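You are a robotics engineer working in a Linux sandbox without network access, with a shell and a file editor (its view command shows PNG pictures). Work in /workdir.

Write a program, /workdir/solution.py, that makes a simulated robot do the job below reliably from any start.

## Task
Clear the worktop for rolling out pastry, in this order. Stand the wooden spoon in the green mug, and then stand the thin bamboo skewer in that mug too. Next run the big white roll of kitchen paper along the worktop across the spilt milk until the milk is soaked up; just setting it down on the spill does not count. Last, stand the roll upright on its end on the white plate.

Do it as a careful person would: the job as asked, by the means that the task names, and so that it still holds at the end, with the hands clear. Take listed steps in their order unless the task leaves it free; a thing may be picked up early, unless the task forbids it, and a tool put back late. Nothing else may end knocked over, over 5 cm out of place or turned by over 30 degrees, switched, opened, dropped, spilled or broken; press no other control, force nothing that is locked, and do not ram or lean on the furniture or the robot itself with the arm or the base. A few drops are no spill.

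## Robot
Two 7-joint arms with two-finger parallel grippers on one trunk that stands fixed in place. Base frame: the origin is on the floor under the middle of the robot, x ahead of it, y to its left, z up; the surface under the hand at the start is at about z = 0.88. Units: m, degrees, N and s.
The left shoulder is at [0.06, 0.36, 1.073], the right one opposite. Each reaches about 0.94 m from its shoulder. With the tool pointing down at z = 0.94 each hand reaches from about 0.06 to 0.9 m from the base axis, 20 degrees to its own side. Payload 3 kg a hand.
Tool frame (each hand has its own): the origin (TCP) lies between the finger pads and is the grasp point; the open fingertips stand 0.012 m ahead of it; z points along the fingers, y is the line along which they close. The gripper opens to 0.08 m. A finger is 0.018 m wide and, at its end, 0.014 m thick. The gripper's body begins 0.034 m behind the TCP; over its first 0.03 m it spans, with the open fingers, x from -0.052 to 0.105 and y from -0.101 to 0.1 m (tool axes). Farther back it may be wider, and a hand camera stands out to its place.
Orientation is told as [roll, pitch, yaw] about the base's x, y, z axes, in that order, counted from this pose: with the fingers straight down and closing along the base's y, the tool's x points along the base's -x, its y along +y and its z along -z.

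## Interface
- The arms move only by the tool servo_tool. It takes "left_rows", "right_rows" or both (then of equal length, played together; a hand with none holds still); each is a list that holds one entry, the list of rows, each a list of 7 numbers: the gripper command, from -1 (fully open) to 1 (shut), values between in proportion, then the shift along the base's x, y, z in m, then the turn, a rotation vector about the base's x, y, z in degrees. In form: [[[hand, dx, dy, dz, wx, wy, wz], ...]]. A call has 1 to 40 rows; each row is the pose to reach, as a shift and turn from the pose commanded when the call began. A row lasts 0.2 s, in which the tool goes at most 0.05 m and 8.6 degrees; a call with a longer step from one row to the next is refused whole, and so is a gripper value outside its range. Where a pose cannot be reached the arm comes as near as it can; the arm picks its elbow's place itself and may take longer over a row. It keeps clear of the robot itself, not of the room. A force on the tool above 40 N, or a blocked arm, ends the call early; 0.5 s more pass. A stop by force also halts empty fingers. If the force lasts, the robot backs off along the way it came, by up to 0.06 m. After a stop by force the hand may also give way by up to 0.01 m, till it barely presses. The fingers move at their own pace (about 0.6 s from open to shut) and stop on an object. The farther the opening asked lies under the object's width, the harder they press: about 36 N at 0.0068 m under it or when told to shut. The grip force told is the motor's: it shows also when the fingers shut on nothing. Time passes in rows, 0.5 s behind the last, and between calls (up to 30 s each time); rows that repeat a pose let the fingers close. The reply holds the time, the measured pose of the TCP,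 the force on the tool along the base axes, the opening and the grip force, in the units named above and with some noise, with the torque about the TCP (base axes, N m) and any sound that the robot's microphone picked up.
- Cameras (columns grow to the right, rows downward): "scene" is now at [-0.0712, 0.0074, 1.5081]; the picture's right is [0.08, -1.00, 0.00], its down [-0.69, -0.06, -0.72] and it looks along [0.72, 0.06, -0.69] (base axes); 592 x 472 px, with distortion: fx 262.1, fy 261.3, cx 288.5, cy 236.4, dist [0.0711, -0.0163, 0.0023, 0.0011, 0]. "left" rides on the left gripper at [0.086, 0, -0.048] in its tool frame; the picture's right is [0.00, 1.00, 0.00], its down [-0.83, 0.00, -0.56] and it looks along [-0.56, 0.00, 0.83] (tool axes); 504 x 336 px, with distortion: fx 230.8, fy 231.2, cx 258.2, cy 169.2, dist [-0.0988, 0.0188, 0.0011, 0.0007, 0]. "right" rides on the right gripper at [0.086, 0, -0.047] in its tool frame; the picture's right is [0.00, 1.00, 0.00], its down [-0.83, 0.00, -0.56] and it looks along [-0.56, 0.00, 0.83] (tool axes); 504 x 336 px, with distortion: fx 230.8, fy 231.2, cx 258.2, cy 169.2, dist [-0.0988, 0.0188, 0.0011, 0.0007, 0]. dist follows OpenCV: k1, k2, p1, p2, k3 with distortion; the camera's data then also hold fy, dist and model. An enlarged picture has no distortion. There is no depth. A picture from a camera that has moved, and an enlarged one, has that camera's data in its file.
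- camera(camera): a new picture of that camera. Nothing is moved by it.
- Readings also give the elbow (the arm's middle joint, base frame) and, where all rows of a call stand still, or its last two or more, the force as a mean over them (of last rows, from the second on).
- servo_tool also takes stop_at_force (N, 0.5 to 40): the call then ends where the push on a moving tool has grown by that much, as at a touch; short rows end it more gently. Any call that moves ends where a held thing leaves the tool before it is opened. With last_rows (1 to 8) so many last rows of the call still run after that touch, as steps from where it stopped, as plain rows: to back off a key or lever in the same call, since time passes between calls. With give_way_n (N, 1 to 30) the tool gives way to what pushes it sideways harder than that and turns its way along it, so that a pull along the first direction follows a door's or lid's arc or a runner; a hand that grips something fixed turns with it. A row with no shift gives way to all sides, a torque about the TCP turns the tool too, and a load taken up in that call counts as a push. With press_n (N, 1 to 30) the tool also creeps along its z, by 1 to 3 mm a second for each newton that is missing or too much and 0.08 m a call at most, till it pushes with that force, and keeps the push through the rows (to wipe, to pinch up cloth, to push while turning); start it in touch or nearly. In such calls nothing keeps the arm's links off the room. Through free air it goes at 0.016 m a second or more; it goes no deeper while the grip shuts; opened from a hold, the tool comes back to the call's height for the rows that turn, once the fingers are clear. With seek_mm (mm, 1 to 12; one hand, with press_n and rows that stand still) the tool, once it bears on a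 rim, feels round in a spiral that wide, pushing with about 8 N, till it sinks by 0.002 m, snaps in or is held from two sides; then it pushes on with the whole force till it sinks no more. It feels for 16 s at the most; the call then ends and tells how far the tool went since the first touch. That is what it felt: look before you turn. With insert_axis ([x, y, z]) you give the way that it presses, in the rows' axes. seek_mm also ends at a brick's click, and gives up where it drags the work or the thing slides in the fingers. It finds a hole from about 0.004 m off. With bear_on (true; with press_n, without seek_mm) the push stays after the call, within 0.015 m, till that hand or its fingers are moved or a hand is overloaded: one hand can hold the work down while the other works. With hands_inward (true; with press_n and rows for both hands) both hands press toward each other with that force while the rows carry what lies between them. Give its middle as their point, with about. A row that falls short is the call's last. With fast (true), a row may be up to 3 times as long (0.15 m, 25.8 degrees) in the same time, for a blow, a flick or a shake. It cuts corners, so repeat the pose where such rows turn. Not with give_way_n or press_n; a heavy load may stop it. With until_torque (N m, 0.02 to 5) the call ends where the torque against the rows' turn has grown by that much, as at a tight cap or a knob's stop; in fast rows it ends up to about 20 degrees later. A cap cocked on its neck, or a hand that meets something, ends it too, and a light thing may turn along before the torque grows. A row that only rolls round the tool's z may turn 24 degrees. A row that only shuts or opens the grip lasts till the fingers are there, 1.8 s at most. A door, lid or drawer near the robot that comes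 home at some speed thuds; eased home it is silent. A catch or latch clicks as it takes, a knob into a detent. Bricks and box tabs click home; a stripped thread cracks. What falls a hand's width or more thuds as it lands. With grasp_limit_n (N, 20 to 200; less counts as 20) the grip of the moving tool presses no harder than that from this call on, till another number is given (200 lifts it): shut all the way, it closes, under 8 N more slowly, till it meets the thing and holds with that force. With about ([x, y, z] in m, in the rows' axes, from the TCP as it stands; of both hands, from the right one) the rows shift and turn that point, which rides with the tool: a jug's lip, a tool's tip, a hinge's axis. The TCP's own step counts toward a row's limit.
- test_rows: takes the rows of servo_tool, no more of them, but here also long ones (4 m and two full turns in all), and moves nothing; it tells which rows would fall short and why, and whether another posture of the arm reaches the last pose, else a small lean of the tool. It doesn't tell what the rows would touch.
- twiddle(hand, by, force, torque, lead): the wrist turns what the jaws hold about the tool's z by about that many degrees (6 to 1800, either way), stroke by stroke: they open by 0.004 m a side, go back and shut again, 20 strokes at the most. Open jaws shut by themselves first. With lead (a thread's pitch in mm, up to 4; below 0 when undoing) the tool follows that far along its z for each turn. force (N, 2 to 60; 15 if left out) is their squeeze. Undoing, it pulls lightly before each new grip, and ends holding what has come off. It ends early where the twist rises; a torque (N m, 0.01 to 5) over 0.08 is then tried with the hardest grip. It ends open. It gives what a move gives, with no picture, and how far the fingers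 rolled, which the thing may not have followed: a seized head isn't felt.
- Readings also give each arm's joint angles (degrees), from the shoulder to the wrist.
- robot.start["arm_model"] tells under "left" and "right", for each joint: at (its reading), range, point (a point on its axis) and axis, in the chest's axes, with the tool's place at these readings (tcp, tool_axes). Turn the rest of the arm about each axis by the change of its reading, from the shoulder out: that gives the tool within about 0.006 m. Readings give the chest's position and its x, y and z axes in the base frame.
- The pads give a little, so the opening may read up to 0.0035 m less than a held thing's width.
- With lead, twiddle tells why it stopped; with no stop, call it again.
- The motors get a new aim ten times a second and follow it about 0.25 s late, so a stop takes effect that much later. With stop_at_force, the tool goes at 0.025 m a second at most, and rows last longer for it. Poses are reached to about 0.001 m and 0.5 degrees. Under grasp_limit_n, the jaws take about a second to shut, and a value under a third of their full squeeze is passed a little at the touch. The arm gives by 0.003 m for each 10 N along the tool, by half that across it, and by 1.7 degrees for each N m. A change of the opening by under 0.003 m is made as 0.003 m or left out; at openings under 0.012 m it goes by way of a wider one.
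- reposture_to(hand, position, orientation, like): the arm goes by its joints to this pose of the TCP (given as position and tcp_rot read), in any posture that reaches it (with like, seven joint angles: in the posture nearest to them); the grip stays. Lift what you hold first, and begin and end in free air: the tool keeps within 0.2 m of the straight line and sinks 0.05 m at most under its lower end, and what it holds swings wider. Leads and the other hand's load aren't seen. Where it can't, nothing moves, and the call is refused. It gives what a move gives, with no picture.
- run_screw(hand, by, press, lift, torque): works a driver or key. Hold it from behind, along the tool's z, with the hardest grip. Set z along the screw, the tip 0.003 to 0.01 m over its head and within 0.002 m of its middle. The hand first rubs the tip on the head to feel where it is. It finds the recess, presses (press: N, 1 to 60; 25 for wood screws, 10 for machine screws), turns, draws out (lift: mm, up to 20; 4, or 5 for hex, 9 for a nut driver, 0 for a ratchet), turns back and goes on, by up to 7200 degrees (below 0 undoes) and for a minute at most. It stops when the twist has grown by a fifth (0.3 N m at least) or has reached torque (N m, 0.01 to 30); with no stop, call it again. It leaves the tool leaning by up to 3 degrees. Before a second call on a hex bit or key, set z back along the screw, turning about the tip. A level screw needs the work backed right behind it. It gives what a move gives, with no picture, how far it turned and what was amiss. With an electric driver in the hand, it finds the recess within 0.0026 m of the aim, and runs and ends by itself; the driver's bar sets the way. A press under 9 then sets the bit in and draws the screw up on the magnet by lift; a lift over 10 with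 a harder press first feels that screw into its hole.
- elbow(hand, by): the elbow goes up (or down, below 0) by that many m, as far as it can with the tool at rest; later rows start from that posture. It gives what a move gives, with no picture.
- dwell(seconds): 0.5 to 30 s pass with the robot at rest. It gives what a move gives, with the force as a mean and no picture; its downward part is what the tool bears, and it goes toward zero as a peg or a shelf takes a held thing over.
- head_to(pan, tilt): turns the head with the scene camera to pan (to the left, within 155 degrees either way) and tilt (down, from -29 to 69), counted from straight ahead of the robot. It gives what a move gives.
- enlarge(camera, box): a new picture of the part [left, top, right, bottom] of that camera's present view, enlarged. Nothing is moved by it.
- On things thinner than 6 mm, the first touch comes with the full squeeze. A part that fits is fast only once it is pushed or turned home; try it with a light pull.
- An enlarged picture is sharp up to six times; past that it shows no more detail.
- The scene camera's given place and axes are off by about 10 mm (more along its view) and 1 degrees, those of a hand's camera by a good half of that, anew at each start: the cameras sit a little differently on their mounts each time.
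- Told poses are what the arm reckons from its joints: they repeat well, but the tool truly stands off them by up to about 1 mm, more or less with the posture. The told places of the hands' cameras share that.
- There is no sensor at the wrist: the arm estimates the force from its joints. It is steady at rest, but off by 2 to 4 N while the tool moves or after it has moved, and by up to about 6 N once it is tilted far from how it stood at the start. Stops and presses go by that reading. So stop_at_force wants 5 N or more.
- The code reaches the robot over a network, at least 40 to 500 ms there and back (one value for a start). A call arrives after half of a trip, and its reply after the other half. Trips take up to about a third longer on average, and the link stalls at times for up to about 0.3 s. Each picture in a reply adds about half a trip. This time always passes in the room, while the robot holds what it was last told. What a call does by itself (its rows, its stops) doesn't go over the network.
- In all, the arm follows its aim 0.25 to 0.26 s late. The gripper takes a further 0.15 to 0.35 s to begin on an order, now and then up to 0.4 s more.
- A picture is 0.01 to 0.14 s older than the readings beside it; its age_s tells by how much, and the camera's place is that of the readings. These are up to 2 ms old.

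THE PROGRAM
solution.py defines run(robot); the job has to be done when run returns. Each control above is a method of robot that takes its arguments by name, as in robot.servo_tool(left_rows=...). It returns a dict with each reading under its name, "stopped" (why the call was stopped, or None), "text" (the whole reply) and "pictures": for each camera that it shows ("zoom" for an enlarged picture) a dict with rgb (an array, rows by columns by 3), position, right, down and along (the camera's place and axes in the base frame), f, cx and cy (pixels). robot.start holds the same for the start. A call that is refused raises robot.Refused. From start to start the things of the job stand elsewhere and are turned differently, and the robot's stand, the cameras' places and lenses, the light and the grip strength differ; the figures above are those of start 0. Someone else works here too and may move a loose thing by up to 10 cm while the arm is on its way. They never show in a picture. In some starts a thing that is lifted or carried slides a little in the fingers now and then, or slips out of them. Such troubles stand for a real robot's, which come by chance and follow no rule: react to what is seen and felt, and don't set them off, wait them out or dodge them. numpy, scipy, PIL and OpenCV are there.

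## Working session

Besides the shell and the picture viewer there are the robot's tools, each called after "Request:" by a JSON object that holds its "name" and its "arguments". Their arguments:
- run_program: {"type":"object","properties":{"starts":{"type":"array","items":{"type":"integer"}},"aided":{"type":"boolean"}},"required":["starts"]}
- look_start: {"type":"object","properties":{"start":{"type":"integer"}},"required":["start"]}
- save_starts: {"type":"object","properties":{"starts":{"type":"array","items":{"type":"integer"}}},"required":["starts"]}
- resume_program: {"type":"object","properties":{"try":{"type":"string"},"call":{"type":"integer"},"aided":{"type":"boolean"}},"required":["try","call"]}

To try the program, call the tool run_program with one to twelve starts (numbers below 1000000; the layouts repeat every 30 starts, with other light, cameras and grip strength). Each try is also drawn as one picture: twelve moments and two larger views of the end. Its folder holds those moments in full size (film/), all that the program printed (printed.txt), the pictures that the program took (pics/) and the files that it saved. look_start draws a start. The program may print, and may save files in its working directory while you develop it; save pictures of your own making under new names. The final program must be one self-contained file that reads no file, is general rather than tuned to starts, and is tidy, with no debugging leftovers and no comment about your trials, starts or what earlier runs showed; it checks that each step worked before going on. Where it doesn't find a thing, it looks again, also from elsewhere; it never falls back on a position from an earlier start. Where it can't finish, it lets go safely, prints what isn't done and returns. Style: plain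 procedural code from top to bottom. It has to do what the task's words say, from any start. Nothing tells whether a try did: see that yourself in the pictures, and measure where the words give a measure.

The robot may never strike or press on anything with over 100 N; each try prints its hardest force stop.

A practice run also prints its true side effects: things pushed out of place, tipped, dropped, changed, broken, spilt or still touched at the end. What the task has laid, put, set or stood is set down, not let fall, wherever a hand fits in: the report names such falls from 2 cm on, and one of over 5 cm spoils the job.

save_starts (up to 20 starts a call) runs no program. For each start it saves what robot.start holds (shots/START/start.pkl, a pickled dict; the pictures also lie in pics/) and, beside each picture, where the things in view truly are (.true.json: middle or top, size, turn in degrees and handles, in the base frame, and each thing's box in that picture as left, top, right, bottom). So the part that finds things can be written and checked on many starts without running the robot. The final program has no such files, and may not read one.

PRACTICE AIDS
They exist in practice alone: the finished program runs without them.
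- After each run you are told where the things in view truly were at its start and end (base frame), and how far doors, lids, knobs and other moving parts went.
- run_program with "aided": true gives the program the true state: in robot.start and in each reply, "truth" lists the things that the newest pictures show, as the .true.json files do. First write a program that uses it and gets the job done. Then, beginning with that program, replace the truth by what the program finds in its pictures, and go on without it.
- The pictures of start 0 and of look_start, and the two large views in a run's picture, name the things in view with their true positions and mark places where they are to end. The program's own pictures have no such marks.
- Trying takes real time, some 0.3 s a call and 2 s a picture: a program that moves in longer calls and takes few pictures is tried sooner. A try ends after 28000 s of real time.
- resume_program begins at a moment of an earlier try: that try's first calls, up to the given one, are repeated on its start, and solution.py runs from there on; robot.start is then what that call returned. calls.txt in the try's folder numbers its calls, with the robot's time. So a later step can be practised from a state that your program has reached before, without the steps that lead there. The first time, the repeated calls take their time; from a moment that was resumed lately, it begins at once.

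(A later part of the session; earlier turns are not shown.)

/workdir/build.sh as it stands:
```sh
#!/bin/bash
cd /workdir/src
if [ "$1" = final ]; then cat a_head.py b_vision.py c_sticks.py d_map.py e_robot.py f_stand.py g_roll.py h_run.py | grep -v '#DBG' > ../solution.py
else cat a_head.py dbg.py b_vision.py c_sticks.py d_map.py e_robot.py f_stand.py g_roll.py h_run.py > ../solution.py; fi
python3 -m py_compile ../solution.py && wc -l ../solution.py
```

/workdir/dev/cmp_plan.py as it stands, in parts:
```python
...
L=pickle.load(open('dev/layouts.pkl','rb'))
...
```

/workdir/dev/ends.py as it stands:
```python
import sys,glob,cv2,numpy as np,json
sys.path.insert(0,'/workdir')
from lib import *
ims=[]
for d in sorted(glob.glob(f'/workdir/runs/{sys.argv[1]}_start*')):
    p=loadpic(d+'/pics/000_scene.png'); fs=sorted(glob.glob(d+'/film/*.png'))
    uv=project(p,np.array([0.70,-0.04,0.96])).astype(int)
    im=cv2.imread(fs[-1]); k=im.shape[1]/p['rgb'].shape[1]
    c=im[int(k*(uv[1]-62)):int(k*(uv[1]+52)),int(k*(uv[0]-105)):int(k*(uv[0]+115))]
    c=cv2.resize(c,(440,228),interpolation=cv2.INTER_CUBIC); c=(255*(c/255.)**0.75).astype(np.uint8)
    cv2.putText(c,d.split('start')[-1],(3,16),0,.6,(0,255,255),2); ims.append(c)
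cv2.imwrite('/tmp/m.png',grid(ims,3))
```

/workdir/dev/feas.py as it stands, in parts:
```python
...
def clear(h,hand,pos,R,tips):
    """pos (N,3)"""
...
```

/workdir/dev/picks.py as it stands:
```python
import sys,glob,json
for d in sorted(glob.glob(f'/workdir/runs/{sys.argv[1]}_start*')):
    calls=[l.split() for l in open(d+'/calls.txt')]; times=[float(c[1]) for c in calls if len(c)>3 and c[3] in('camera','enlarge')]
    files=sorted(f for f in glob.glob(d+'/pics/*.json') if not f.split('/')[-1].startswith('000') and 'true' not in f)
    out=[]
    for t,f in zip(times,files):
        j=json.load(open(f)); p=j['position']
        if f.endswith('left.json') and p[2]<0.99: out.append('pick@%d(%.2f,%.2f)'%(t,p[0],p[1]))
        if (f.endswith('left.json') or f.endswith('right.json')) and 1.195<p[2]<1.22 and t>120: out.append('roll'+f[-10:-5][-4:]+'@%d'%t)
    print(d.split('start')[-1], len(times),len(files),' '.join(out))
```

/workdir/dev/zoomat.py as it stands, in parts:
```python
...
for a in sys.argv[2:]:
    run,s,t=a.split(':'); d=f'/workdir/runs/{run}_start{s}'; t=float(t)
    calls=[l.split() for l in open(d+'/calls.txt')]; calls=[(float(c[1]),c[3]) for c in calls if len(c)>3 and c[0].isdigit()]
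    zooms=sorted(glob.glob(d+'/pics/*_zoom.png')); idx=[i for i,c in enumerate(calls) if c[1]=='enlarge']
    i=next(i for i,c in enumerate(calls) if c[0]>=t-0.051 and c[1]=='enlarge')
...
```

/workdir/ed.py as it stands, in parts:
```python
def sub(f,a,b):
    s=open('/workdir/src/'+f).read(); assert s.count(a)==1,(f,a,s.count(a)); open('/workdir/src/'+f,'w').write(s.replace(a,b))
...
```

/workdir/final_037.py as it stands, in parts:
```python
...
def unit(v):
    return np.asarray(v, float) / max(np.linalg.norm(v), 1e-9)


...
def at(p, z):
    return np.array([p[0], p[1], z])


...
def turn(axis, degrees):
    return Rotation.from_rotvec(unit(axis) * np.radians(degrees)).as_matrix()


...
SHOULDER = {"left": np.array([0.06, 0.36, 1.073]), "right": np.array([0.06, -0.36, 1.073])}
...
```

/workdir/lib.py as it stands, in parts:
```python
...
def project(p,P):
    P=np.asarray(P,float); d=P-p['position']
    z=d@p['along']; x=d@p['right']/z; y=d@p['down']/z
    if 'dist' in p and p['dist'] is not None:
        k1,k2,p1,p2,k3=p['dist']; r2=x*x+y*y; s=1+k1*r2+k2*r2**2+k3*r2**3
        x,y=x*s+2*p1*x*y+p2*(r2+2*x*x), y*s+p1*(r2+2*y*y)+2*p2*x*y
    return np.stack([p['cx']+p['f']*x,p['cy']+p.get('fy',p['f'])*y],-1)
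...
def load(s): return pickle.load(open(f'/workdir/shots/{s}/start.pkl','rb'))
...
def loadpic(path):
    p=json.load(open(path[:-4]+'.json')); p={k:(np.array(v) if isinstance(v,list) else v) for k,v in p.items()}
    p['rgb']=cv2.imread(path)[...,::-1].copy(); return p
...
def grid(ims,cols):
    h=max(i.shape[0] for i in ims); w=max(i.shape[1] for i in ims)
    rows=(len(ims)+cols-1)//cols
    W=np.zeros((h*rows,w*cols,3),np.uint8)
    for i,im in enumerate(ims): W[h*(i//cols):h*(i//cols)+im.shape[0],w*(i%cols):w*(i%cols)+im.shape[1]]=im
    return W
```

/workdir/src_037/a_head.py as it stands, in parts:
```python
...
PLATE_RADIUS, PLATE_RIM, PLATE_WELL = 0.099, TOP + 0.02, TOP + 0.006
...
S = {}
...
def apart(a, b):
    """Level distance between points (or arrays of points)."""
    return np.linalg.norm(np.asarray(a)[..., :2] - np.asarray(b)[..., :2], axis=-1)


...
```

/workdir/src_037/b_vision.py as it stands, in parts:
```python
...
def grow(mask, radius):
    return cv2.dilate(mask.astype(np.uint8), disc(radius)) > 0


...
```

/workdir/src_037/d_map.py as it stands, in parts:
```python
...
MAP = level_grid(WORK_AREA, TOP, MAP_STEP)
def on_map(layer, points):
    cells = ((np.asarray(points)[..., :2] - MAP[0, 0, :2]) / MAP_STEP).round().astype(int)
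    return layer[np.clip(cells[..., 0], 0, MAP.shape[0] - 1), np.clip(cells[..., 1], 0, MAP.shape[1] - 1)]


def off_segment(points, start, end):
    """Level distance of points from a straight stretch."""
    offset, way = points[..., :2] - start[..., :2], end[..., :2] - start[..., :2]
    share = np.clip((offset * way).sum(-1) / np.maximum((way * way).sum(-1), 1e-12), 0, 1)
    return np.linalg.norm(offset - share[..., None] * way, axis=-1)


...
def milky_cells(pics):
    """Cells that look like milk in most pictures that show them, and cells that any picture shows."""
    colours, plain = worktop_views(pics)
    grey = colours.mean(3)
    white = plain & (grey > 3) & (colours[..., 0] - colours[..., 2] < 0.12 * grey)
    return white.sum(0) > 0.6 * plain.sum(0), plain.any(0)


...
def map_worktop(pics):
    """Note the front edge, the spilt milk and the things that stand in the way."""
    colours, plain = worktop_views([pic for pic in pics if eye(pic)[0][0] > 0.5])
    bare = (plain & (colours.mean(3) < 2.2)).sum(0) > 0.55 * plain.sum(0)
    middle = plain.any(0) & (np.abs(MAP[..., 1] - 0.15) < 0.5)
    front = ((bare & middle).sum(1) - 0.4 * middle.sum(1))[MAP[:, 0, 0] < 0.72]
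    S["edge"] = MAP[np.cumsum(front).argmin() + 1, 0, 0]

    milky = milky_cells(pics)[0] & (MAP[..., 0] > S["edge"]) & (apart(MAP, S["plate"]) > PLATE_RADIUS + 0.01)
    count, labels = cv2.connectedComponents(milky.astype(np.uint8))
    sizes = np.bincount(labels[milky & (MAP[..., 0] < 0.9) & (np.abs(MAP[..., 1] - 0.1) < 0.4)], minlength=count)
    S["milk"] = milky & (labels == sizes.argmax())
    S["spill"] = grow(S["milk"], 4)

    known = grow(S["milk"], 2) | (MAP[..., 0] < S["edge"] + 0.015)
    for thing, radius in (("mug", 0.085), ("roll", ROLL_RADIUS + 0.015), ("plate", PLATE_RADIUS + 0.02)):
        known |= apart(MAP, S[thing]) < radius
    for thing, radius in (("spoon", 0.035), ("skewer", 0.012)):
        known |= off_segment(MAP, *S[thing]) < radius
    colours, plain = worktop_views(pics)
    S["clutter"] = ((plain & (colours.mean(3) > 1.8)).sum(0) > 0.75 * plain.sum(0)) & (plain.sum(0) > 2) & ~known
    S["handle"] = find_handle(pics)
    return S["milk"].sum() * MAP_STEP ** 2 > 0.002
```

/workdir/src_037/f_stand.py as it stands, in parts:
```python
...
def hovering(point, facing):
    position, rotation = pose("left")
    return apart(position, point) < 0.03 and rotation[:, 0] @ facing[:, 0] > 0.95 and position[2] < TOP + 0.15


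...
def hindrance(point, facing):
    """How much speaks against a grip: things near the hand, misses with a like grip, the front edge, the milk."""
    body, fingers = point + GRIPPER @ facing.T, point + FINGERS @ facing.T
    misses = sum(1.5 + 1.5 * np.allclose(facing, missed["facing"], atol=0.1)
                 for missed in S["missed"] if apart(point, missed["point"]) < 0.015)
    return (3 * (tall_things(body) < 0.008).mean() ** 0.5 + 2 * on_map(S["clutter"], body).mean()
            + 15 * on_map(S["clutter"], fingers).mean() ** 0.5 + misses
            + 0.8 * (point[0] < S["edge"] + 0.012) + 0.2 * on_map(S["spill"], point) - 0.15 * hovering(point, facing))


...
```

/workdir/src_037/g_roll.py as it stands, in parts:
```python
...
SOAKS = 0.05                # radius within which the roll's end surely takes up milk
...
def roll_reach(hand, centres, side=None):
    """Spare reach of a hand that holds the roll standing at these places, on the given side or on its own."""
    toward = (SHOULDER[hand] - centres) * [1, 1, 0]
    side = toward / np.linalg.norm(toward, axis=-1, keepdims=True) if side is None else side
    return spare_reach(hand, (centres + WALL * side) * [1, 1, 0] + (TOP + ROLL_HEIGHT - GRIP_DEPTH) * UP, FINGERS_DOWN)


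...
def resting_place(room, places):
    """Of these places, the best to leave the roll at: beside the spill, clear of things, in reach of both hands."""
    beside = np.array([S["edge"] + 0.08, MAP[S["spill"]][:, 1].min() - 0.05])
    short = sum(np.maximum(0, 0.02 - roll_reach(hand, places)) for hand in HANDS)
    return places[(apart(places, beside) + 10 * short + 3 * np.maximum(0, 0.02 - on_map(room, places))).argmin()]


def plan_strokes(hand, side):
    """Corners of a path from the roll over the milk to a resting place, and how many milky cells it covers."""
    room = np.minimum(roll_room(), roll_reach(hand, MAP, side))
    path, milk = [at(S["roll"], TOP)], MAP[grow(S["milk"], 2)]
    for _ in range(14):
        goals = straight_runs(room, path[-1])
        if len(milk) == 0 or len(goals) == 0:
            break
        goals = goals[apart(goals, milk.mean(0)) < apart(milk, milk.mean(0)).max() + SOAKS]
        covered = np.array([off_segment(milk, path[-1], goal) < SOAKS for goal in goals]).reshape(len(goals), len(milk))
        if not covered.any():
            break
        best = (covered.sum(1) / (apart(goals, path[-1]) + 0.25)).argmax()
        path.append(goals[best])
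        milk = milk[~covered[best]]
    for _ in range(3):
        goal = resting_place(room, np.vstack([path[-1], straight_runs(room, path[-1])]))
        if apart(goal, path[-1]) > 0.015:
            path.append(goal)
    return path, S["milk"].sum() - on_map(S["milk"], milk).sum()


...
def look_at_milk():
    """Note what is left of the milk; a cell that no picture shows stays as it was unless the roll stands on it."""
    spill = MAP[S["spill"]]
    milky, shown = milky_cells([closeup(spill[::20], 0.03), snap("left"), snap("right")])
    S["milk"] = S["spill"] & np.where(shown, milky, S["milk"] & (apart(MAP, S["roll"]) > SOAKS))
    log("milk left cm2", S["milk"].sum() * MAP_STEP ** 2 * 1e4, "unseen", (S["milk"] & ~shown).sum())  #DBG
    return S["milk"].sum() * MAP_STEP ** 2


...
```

```bash
cd /workdir && sed -i 's/uv\[1\]-62/uv[1]-100/; s/uv\[1\]+52/uv[1]+14/' dev/ends.py && python3 dev/ends.py 038 && python3 dev/picks.py 038; cmp solution.py final_037.py && cmp solution.py runs/038_start184/solution.py && echo same
```

```text
184 75 75 pick@82(0.61,0.25) pick@149(0.65,0.39) rollleft@223 rollight@286
185 75 75 pick@73(0.70,0.21) pick@138(0.62,0.36) rollleft@193 rollight@247
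186 78 78 pick@77(0.64,0.41) pick@146(0.57,0.12) pick@162(0.60,0.07) rollleft@223 rollight@286
187 79 79 pick@76(0.69,0.57) pick@152(0.57,0.10) rollleft@218 rollight@279
188 88 88 pick@83(0.69,0.36) pick@153(0.50,0.18) rollight@222 rollleft@294 rollight@343
189 93 93 pick@67(0.71,0.55) pick@81(0.73,0.64) pick@150(0.67,0.35) rollight@202 rollleft@261 rollight@299
190 78 78 pick@76(0.61,0.50) pick@92(0.65,0.53) pick@167(0.53,0.09) rollight@234 rollight@298
191 80 80 pick@65(0.69,0.53) pick@129(0.51,0.20) pick@143(0.47,0.12) rollight@200 rollight@258
192 73 73 pick@70(0.64,0.31) pick@129(0.53,0.22) rollleft@179 rollight@230
193 81 81 pick@69(0.71,0.59) pick@136(0.66,0.20) rollleft@190 rollight@256
194 83 83 pick@71(0.74,0.58) pick@145(0.64,0.30) rollleft@202 rollight@269
198 75 75 pick@70(0.70,0.16) pick@127(0.54,0.27) rollleft@179 rollight@231
same
```

View /tmp/m.png

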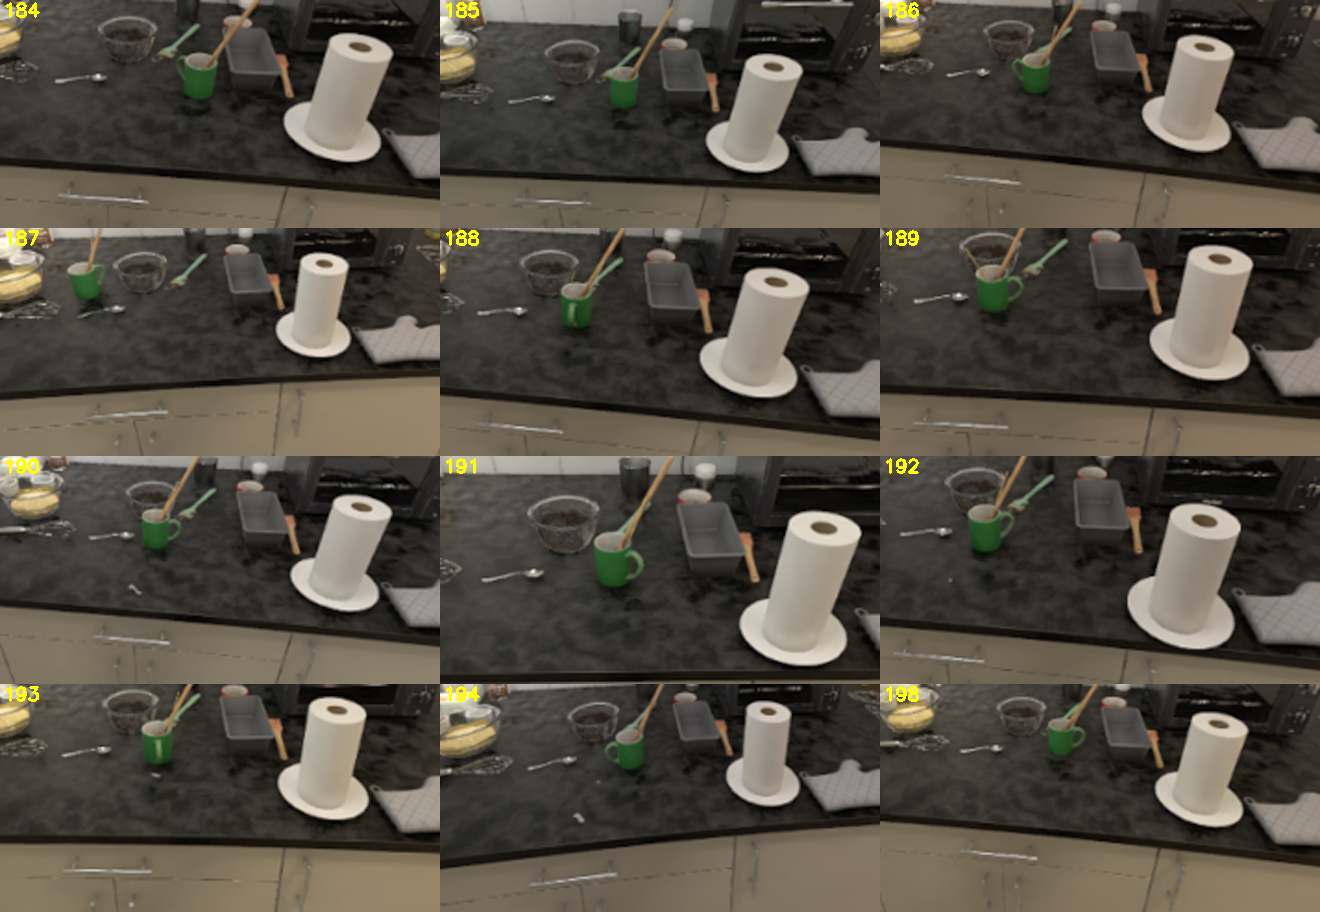

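```bash
cd /workdir && cat > dev/rest.py <<'E'
import sys,glob,cv2,numpy as np
sys.path.insert(0,'/workdir')
from lib import *
ims=[]
for a in sys.argv[1:]:
    run,s=a.split(':'); d=f'/workdir/runs/{run}_start{s}'
    calls=[l.split() for l in open(d+'/calls.txt')]; times=[float(c[1]) for c in calls if len(c)>3 and c[3]=='enlarge']
    zs=sorted(glob.glob(d+'/pics/*_zoom.png'))
    x,y=np.meshgrid(np.arange(0.85,0.5,-0.001),np.arange(0.35,-0.15,-0.001),indexing='ij'); G=np.stack([x,y,np.full_like(x,0.88)],-1)
    def rect(f):
        p=loadpic(f); uv=project(p,G.reshape(-1,3)).reshape(*x.shape,2).astype(np.float32)
        return cv2.remap(cv2.imread(f),uv[...,0],uv[...,1],cv2.INTER_LINEAR)
    first=rect(zs[1]); cover=[(rect(f).sum(2)>0)[120:300,100:350].mean() for f in zs]
    k=max(i for i,c in enumerate(cover) if c>0.9)
    last=rect(zs[k]); cv2.putText(last,f'{s} t={times[k]}',(3,14),0,.5,(0,255,255),1)
    g=last.mean(2); base=np.median(g[g>0]); n,l,st,c=cv2.connectedComponentsWithStats((g>2.3*base+5).astype(np.uint8))
    g0=first.mean(2); n0,l0,st0,c0=cv2.connectedComponentsWithStats((g0>2.5*base+10).astype(np.uint8))
    print(s,'blobs cm2',[(round(st[i,4]/100,1),G[int(c[i,1]),int(c[i,0]),:2].round(2).tolist()) for i in range(1,n) if 15<st[i,4]<1500 and c[i,1]>70 and c[i,1]<290 and c[i,0]>60],'at start',sorted((st0[1:,4]//100).tolist())[-3:])
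    ims+= [first,last]
cv2.imwrite('/tmp/m.png',grid(ims,2))
E
python3 dev/rest.py 038:190 038:193 038:194
```

```text
190 blobs cm2 [(np.float64(4.3), [0.77, 0.17]), (np.float64(2.4), [0.68, 0.13]), (np.float64(0.4), [0.6, 0.1])] at start [42, 78, 263]
193 blobs cm2 [(np.float64(0.5), [0.65, 0.27])] at start [31, 250, 271]
194 blobs cm2 [(np.float64(0.6), [0.73, 0.14]), (np.float64(3.8), [0.61, 0.17])] at start [6, 37, 496]
```

View /tmp/m.png

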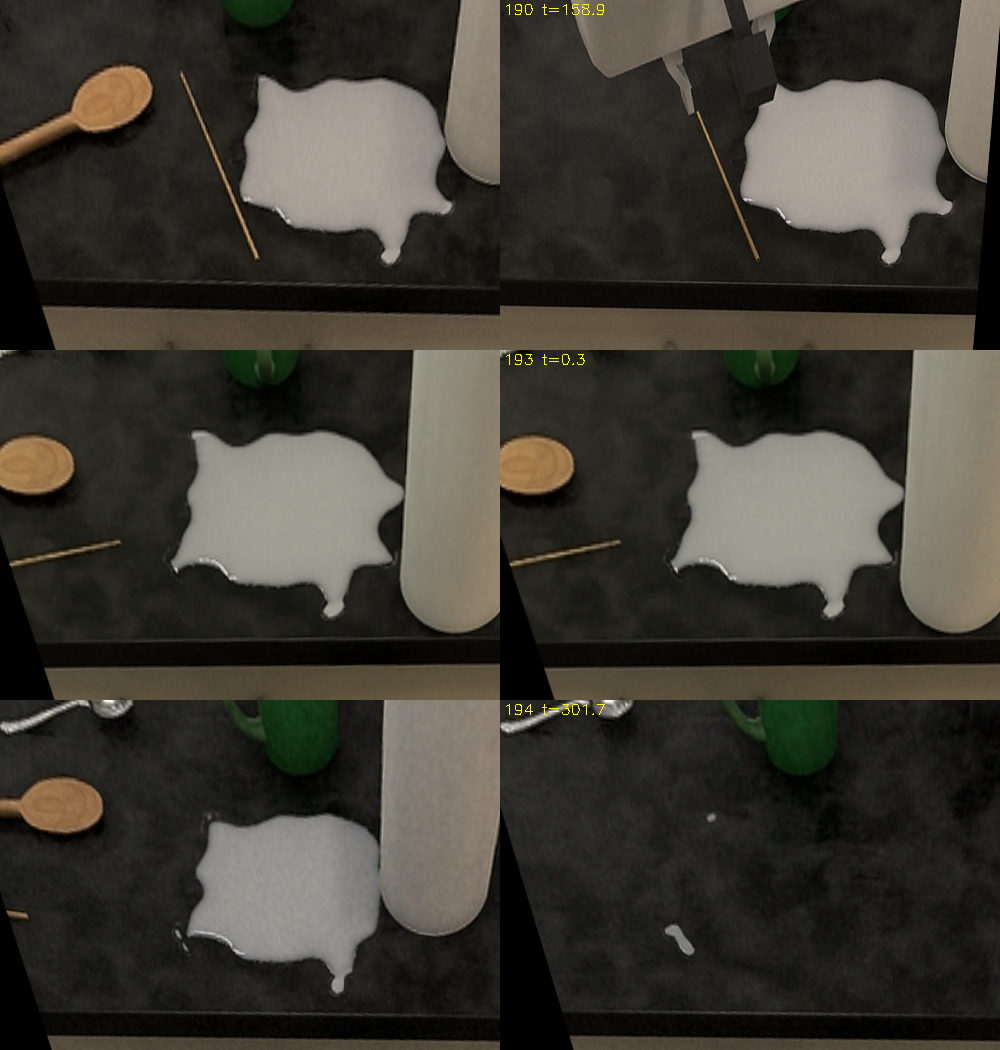

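```bash
cd /workdir && python3 - <<'E'
from ed import sub
sub('src/d_map.py','''    S["spill"] = grow(S["milk"], 4)
''','''    S["spill"] = grow(S["milk"], 9) & (MAP[..., 0] > S["edge"] + 0.008)     # its thin tips may not show at first
''')
sub('src/d_map.py','''    milky = milky_cells(pics)[0] & (MAP[..., 0] > S["edge"]) & (apart(MAP, S["plate"]) > PLATE_RADIUS + 0.01)
''','''    milky = milky_cells(pics)[0] & (MAP[..., 0] > S["edge"])
''')
sub('src/d_map.py','''    white = plain & (grey > 3) & (colours[..., 0] - colours[..., 2] < 0.12 * grey)
    return white.sum(0) > 0.6 * plain.sum(0), plain.any(0)''','''    white = plain & (grey > 3) & (colours[..., 0] - colours[..., 2] < 0.12 * grey)
    return (white.sum(0) > 0.6 * plain.sum(0)) & (apart(MAP, S["plate"]) > PLATE_RADIUS + 0.01), plain.any(0)''')
sub('src/f_stand.py','''            + 0.8 * (point[0] < S["edge"] + 0.012) + 0.2 * on_map(S["spill"], point) - 0.15 * hovering(point, facing))''',
'''            + 0.8 * (point[0] < S["edge"] + 0.012) + 0.2 * on_map(S["milk"], fingers).any()
            - 0.15 * hovering(point, facing))''')
sub('src/g_roll.py','MAP[S["spill"]][:, 1].min() - 0.05])','MAP[S["spill"]][:, 1].min() - 0.03])')
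sub('src/g_roll.py','MAP[grow(S["milk"], 2)]','MAP[grow(S["milk"], 6)]')
sub('src/g_roll.py','''    S["milk"] = S["spill"] & np.where(shown, milky, S["milk"] & (apart(MAP, S["roll"]) > SOAKS))''',
'''    milky = np.where(shown, milky, S["milk"] & (apart(MAP, S["roll"]) > SOAKS))
    S["milk"] = milky & S["spill"] & ~grow(S["clutter"] & ~S["spill"], 3)''')
E
cat ed.py; cat dev/cmp_plan.py | head -30; python3 -c "
import pickle; L=pickle.load(open('dev/layouts.pkl','rb')); print(type(L),len(L)); k=list(L)[0]; print(k if not isinstance(k,dict) else list(k), list(L[k]) if isinstance(L,dict) else '')"
```

```text
def sub(f,a,b):
    s=open('/workdir/src/'+f).read(); assert s.count(a)==1,(f,a,s.count(a)); open('/workdir/src/'+f,'w').write(s.replace(a,b))
def func(f,name,text):
    """replace top-level function name by text"""
    import re
    s=open('/workdir/src/'+f).read()
    m=re.search(r'^def %s\(.*?(?=^\S|\Z)'%name,s,re.S|re.M) 
    i=m.start(); j=i+len(re.match(r'def .*\n(?:[ \t].*\n|\n)*',s[i:]).group(0))
    open('/workdir/src/'+f,'w').write(s[:i]+(text.strip('\n')+'\n\n\n' if text.strip() else '')+s[j:])
import sys,pickle,numpy as np,time
sys.path.insert(0,'/workdir')
import final_024 as O, solution as N
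L=pickle.load(open('dev/layouts.pkl','rb'))
rng=np.random.default_rng(0); diff=0;n=0;T=[];none=0;rd=np.zeros(2)
for k,s in L.items():
  for thing in ('spoon','skewer'):
    for rep in range(3):
        s=dict(L[k]); 
        if rep:
            e=s[thing]; m=e.mean(0); e=m+(e-m)@O.turn(O.UP,rng.uniform(-25,25)).T+rng.uniform(0.04,0.1)*O.heading(rng.uniform(0,360))
            pts=np.linspace(*e,30)
            if pts[:,0].min()<s['edge'] or (O.apart(pts,s['mug'])<0.05).any() or O.on_map(s['clutter'],pts).any(): continue
            s[thing]=e
        away=O.unit(O.turn(O.UP,-42)@O.at(s['mug']-O.SHOULDER['left'],0))
        s['standing']={'spoon':np.array([O.at(-0.028*away,0.884),O.at(0.13*away,1.136)])} if thing=='skewer' else {}
        s['missed']=[]; s['now']={'left_position':[0,0,2],'left_tcp_rot':[0,0,0]}
        for M in (O,N): M.S.clear(); M.S.update(s)
        p,R,l,b=O.plan_grasp(thing); t=time.process_time(); g=N.plan_grasp(thing); T.append(time.process_time()-t); n+=1
        if g is None: print(k,thing,rep,'NONE',p); continue
        rd+=[O.ready_grip(thing,l,b),g['ready']]
        if O.apart(p,g['point'])>0.002 or np.abs(R-g['facing']).max()>0.02:
            diff+=1; print(k,thing,rep,'old %.3f b%d r%d'%(l,b,O.ready_grip(thing,l,b)),'new %.3f b%d r%d p%d cost %.2f'%(g['length'],g['backward'],g['ready'],g['pitch'],g['cost']),'mug %.3f %.3f'%(O.apart(p,s['mug']),O.apart(g['point'],s['mug'])))
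print(n,diff,rd,np.mean(T),np.max(T))
<class 'dict'> 30
12 ['mount', 'tint', 'standing', 'mug', 'roll', 'plate', 'spoon', 'skewer', 'edge', 'milk', 'spill', 'clutter', 'handle']Traceback (most recent call last):
  File "<stdin>", line 2, in <module>
  File "/workdir/ed.py", line 2, in sub
    s=open('/workdir/src/'+f).read(); assert s.count(a)==1,(f,a,s.count(a)); open('/workdir/src/'+f,'w').write(s.replace(a,b))
      ~~~~^^^^^^^^^^^^^^^^^^^
FileNotFoundError: [Errno 2] No such file or directory: '/workdir/src/src/d_map.py'
```

```bash
cd /workdir && diff -r src src_037 && python3 - <<'E'
import pickle,numpy as np,cv2,sys
sys.path.insert(0,'.')
import solution as N
from lib import grid
L=pickle.load(open('dev/layouts.pkl','rb')); ims=[]
for k,s in sorted(L.items()):
    d=cv2.distanceTransform((~s['milk']).astype(np.uint8),cv2.DIST_L2,5)
    near=s['clutter']&(d<16)
    print(k,int(s['milk'].sum()*0.16),'clutter<16 cells:',np.sort(d[near]).round(0).astype(int).tolist()[:12],end=' | ')
    c=np.argwhere(s['milk']).mean(0).astype(int)
    im=np.zeros((*d.shape,3),np.uint8); im[N.grow(s['milk'],9)]=60; im[s['milk']]=230; im[s['clutter']]=(0,0,255); im[N.apart(N.MAP,s['mug'])<0.039]=(0,200,0); im[N.apart(N.MAP,s['plate'])<0.099]=(200,100,0); im[np.abs(N.MAP[...,0]-s['edge'])<0.002]=(0,255,255)
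    im=np.pad(im,((50,50),(0,0),(0,0)))[c[0]+50-40:c[0]+50+45,c[1]-55:c[1]+55][::-1,::-1]
    im=cv2.resize(im,None,fx=2,fy=2,interpolation=cv2.INTER_NEAREST); cv2.putText(im,str(k),(3,14),0,.5,(0,255,255),1); ims.append(im)
cv2.imwrite('/tmp/m.png',grid(ims,6))
E
```

```text
0 271 clutter<16 cells: [] | 1 272 clutter<16 cells: [] | 2 271 clutter<16 cells: [] | 3 271 clutter<16 cells: [] | 4 269 clutter<16 cells: [] | 5 265 clutter<16 cells: [] | 6 261 clutter<16 cells: [] | 7 274 clutter<16 cells: [] | 8 266 clutter<16 cells: [] | 9 267 clutter<16 cells: [] | 10 264 clutter<16 cells: [] | 11 269 clutter<16 cells: [] | 12 275 clutter<16 cells: [] | 13 276 clutter<16 cells: [] | 14 247 clutter<16 cells: [3, 3, 3, 3, 4, 4, 4, 4] | 15 271 clutter<16 cells: [] | 16 271 clutter<16 cells: [] | 17 262 clutter<16 cells: [] | 18 273 clutter<16 cells: [] | 19 271 clutter<16 cells: [] | 20 260 clutter<16 cells: [] | 21 257 clutter<16 cells: [] | 22 261 clutter<16 cells: [] | 23 249 clutter<16 cells: [] | 24 266 clutter<16 cells: [] | 25 266 clutter<16 cells: [] | 26 275 clutter<16 cells: [] | 27 260 clutter<16 cells: [] | 28 268 clutter<16 cells: [] | 29 269 clutter<16 cells: [] | 
```

View /tmp/m.png

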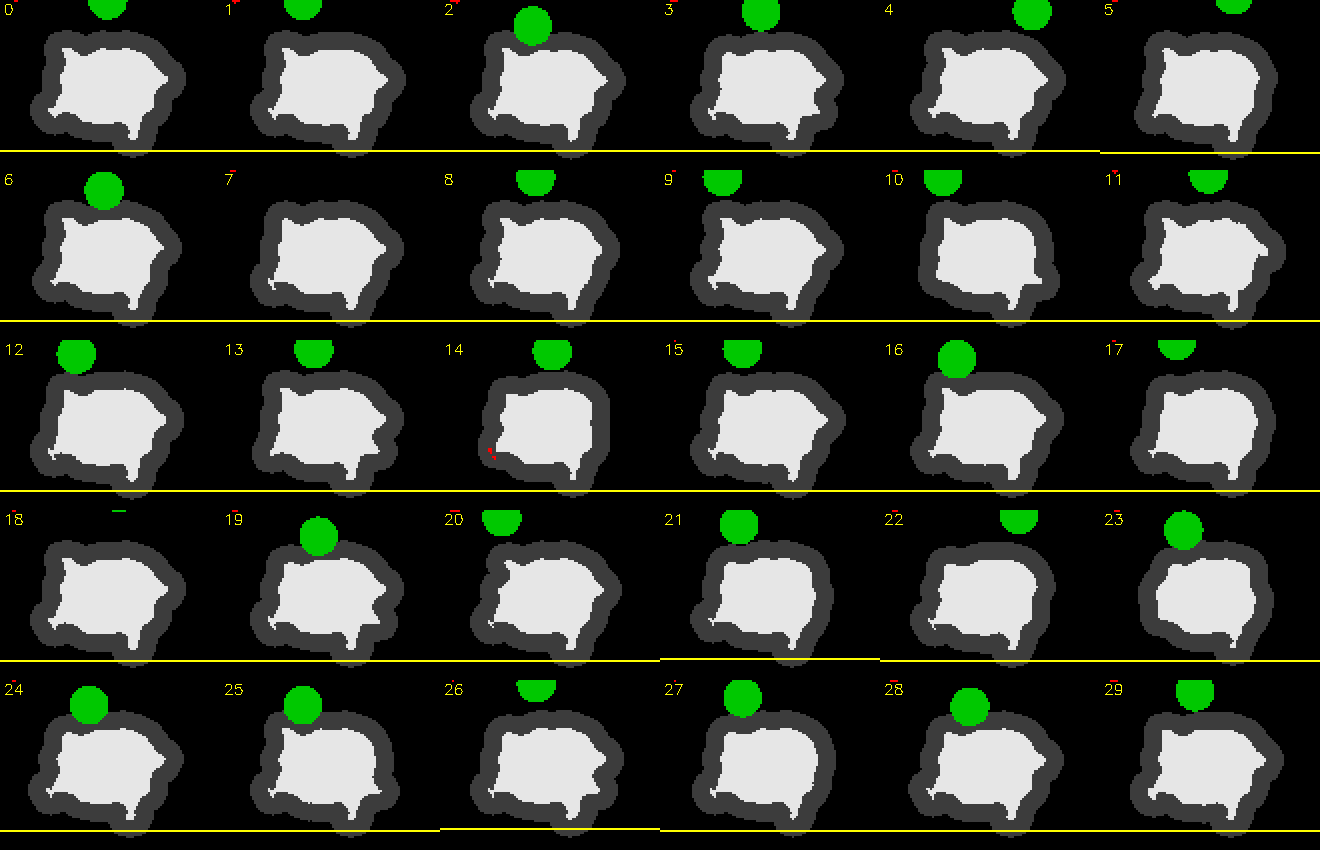

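```bash
cd /workdir && python3 - <<'E'
from ed import sub
sub('d_map.py','''    S["milk"] = milky & (labels == sizes.argmax())
    S["spill"] = grow(S["milk"], 4)

    known = grow(S["milk"], 2) |''','''    S["spill"] = grow(milky & (labels == sizes.argmax()), 9) & (MAP[..., 0] > S["edge"] + 0.008)    # with its splashes
    S["milk"] = milky & S["spill"]

    known = grow(S["milk"], 5) |''')
sub('d_map.py','''    milky = milky_cells(pics)[0] & (MAP[..., 0] > S["edge"]) & (apart(MAP, S["plate"]) > PLATE_RADIUS + 0.01)
''','''    milky = milky_cells(pics)[0] & (MAP[..., 0] > S["edge"])
''')
sub('d_map.py','''    return white.sum(0) > 0.6 * plain.sum(0), plain.any(0)''','''    return (white.sum(0) > 0.6 * plain.sum(0)) & (apart(MAP, S["plate"]) > PLATE_RADIUS + 0.01), plain.any(0)''')
sub('f_stand.py','''            + 0.8 * (point[0] < S["edge"] + 0.012) + 0.2 * on_map(S["spill"], point) - 0.15 * hovering(point, facing))''',
'''            + 0.8 * (point[0] < S["edge"] + 0.012) + 0.2 * on_map(S["milk"], fingers).any()
            - 0.15 * hovering(point, facing))''')
sub('g_roll.py','MAP[S["spill"]][:, 1].min() - 0.05])','MAP[S["spill"]][:, 1].min() - 0.03])')
sub('g_roll.py','MAP[grow(S["milk"], 2)]','MAP[grow(S["milk"], 5)]')
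E
./build.sh && cat > dev/cmp_wipe.py <<'E'
import sys,pickle,numpy as np,time,cv2
sys.path.insert(0,'/workdir')
import final_037 as O, solution as N
from lib import grid
L=pickle.load(open('dev/layouts.pkl','rb')); ims=[]
for k,s in sorted(L.items()):
    s=dict(s); away=O.unit(O.turn(O.UP,-42)@O.at(s['mug']-O.SHOULDER['left'],0))
    s['standing']={'spoon':np.array([O.at(-0.028*away,0.884),O.at(0.13*away,1.136)])}
    out=[]
    for M in (O,N):
        M.S.clear(); M.S.update(s)
        if M is N:
            M.S['spill']=N.grow(s['milk'],9)&(N.MAP[...,0]>s['edge']+0.008); M.S['clutter']=s['clutter']&~N.grow(s['milk'],5)
        t=time.process_time(); best=None
        for hand in M.HANDS:
            if M.roll_reach(hand,s['roll'])>0.012:
                p,c=M.plan_strokes(hand,M.unit(M.at(M.SHOULDER[hand]-s['roll'],0)))
                if best is None or c>best[1]: best=(p,c,hand)
        p=np.array(best[0]); pts=N.MAP[s['milk']]
        d=np.min([N.off_segment(pts,a,b) for a,b in zip(p[:-1],p[1:])],0)
        out.append('%s n%d len %.2f left %d/%d t%.1f end(%.2f,%.2f)'%(best[2][0],len(p),N.apart(p[1:],p[:-1]).sum(),(d>0.05).sum(),(d>0.056).sum(),time.process_time()-t,*p[-1][:2]))
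    print(k,' | '.join(out))
E
python3 dev/cmp_wipe.py
```

```text
1362 ../solution.py
0 l n12 len 1.40 left 0/0 t0.6 end(0.63,-0.10) | l n12 len 1.68 left 0/0 t0.9 end(0.63,-0.10)
1 l n9 len 1.35 left 0/0 t0.7 end(0.58,-0.10) | l n10 len 1.23 left 0/0 t0.9 end(0.58,-0.10)
2 l n12 len 1.41 left 2/0 t0.6 end(0.58,-0.05) | l n16 len 2.13 left 1/0 t0.9 end(0.58,-0.05)
3 l n10 len 1.27 left 0/0 t0.5 end(0.63,-0.10) | l n13 len 1.76 left 0/0 t0.8 end(0.63,-0.10)
4 l n9 len 1.23 left 0/0 t0.5 end(0.63,-0.15) | l n11 len 1.50 left 0/0 t0.9 end(0.63,-0.15)
5 l n9 len 1.08 left 0/0 t0.6 end(0.63,-0.09) | l n10 len 1.29 left 0/0 t0.9 end(0.63,-0.09)
6 l n13 len 1.56 left 0/0 t0.5 end(0.63,-0.10) | l n13 len 1.81 left 0/0 t0.8 end(0.63,-0.10)
7 l n9 len 1.09 left 0/0 t0.6 end(0.63,-0.10) | l n11 len 1.42 left 0/0 t0.9 end(0.63,-0.10)
8 r n10 len 1.02 left 45/28 t0.2 end(0.63,-0.10) | r n16 len 1.97 left 45/28 t0.4 end(0.63,-0.10)
9 r n10 len 1.29 left 40/28 t0.2 end(0.63,-0.10) | r n14 len 1.71 left 39/27 t0.4 end(0.63,-0.10)
10 r n10 len 1.26 left 0/0 t0.3 end(0.63,-0.14) | r n12 len 1.52 left 0/0 t0.4 end(0.63,-0.14)
11 r n10 len 1.36 left 0/0 t0.3 end(0.58,-0.14) | r n10 len 1.48 left 0/0 t0.3 end(0.58,-0.14)
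12 l n9 len 1.12 left 0/0 t0.6 end(0.58,-0.05) | l n12 len 1.67 left 0/0 t0.9 end(0.58,-0.05)
13 l n13 len 1.62 left 12/3 t0.6 end(0.63,-0.10) | l n12 len 1.56 left 15/4 t0.8 end(0.63,-0.10)
14 l n13 len 1.28 left 4/0 t0.5 end(0.63,-0.07) | l n12 len 1.46 left 0/0 t0.7 end(0.63,-0.07)
15 l n9 len 1.07 left 0/0 t0.6 end(0.58,-0.06) | l n10 len 1.41 left 0/0 t0.7 end(0.58,-0.06)
16 r n13 len 1.34 left 87/57 t0.2 end(0.67,-0.12) | r n15 len 1.49 left 87/57 t0.3 end(0.67,-0.12)
17 r n10 len 1.27 left 0/0 t0.3 end(0.63,-0.14) | r n11 len 1.39 left 0/0 t0.4 end(0.63,-0.14)
18 l n9 len 1.21 left 0/0 t0.6 end(0.63,-0.15) | l n13 len 1.83 left 0/0 t0.9 end(0.63,-0.15)
19 l n13 len 1.62 left 8/0 t0.5 end(0.63,-0.10) | l n16 len 2.02 left 7/0 t0.9 end(0.63,-0.10)
20 r n11 len 1.21 left 20/12 t0.2 end(0.63,-0.10) | r n12 len 1.38 left 20/13 t0.4 end(0.63,-0.10)
21 l n10 len 1.33 left 0/0 t0.5 end(0.58,-0.03) | l n11 len 1.14 left 0/0 t0.7 end(0.58,-0.03)
22 l n8 len 1.00 left 0/0 t0.5 end(0.58,-0.13) | l n14 len 2.07 left 0/0 t0.9 end(0.58,-0.13)
23 l n11 len 1.26 left 0/0 t0.5 end(0.58,-0.08) | l n11 len 1.21 left 0/0 t0.8 end(0.58,-0.08)
24 r n15 len 1.75 left 0/0 t0.3 end(0.63,-0.15) | r n11 len 1.37 left 0/0 t0.4 end(0.63,-0.15)
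25 r n11 len 1.33 left 5/0 t0.2 end(0.63,-0.14) | r n16 len 1.89 left 5/0 t0.5 end(0.63,-0.14)
26 r n12 len 1.29 left 0/0 t0.5 end(0.58,-0.10) | l n14 len 2.15 left 0/0 t0.9 end(0.58,-0.10)
27 l n10 len 1.20 left 0/0 t0.5 end(0.63,-0.08) | l n14 len 1.89 left 0/0 t0.8 end(0.63,-0.08)
28 r n11 len 1.45 left 33/16 t0.2 end(0.63,-0.10) | r n14 len 1.84 left 32/16 t0.4 end(0.63,-0.10)
29 l n9 len 1.30 left 0/0 t0.6 end(0.58,-0.10) | l n11 len 1.43 left 0/0 t0.8 end(0.58,-0.10)
```

```bash
cd /workdir && ./build.sh final && awk 'length>120' solution.py | wc -l && diff final_037.py solution.py; cp solution.py final_039.py; rm -rf src_039; cp -r src src_039
```

```text
1325 ../solution.py
0
483c483
<     return white.sum(0) > 0.6 * plain.sum(0), plain.any(0)
---
>     return (white.sum(0) > 0.6 * plain.sum(0)) & (apart(MAP, S["plate"]) > PLATE_RADIUS + 0.01), plain.any(0)
507c507
<     milky = milky_cells(pics)[0] & (MAP[..., 0] > S["edge"]) & (apart(MAP, S["plate"]) > PLATE_RADIUS + 0.01)
---
>     milky = milky_cells(pics)[0] & (MAP[..., 0] > S["edge"])
510,511c510,511
<     S["milk"] = milky & (labels == sizes.argmax())
<     S["spill"] = grow(S["milk"], 4)
---
>     S["spill"] = grow(milky & (labels == sizes.argmax()), 9) & (MAP[..., 0] > S["edge"] + 0.008)    # with its splashes
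>     S["milk"] = milky & S["spill"]
513c513
<     known = grow(S["milk"], 2) | (MAP[..., 0] < S["edge"] + 0.015)
---
>     known = grow(S["milk"], 5) | (MAP[..., 0] < S["edge"] + 0.015)
802c802,803
<             + 0.8 * (point[0] < S["edge"] + 0.012) + 0.2 * on_map(S["spill"], point) - 0.15 * hovering(point, facing))
---
>             + 0.8 * (point[0] < S["edge"] + 0.012) + 0.2 * on_map(S["milk"], fingers).any()
>             - 0.15 * hovering(point, facing))
1168c1169
<     beside = np.array([S["edge"] + 0.08, MAP[S["spill"]][:, 1].min() - 0.05])
---
>     beside = np.array([S["edge"] + 0.08, MAP[S["spill"]][:, 1].min() - 0.03])
1176c1177
<     path, milk = [at(S["roll"], TOP)], MAP[grow(S["milk"], 2)]
---
>     path, milk = [at(S["roll"], TOP)], MAP[grow(S["milk"], 5)]
```

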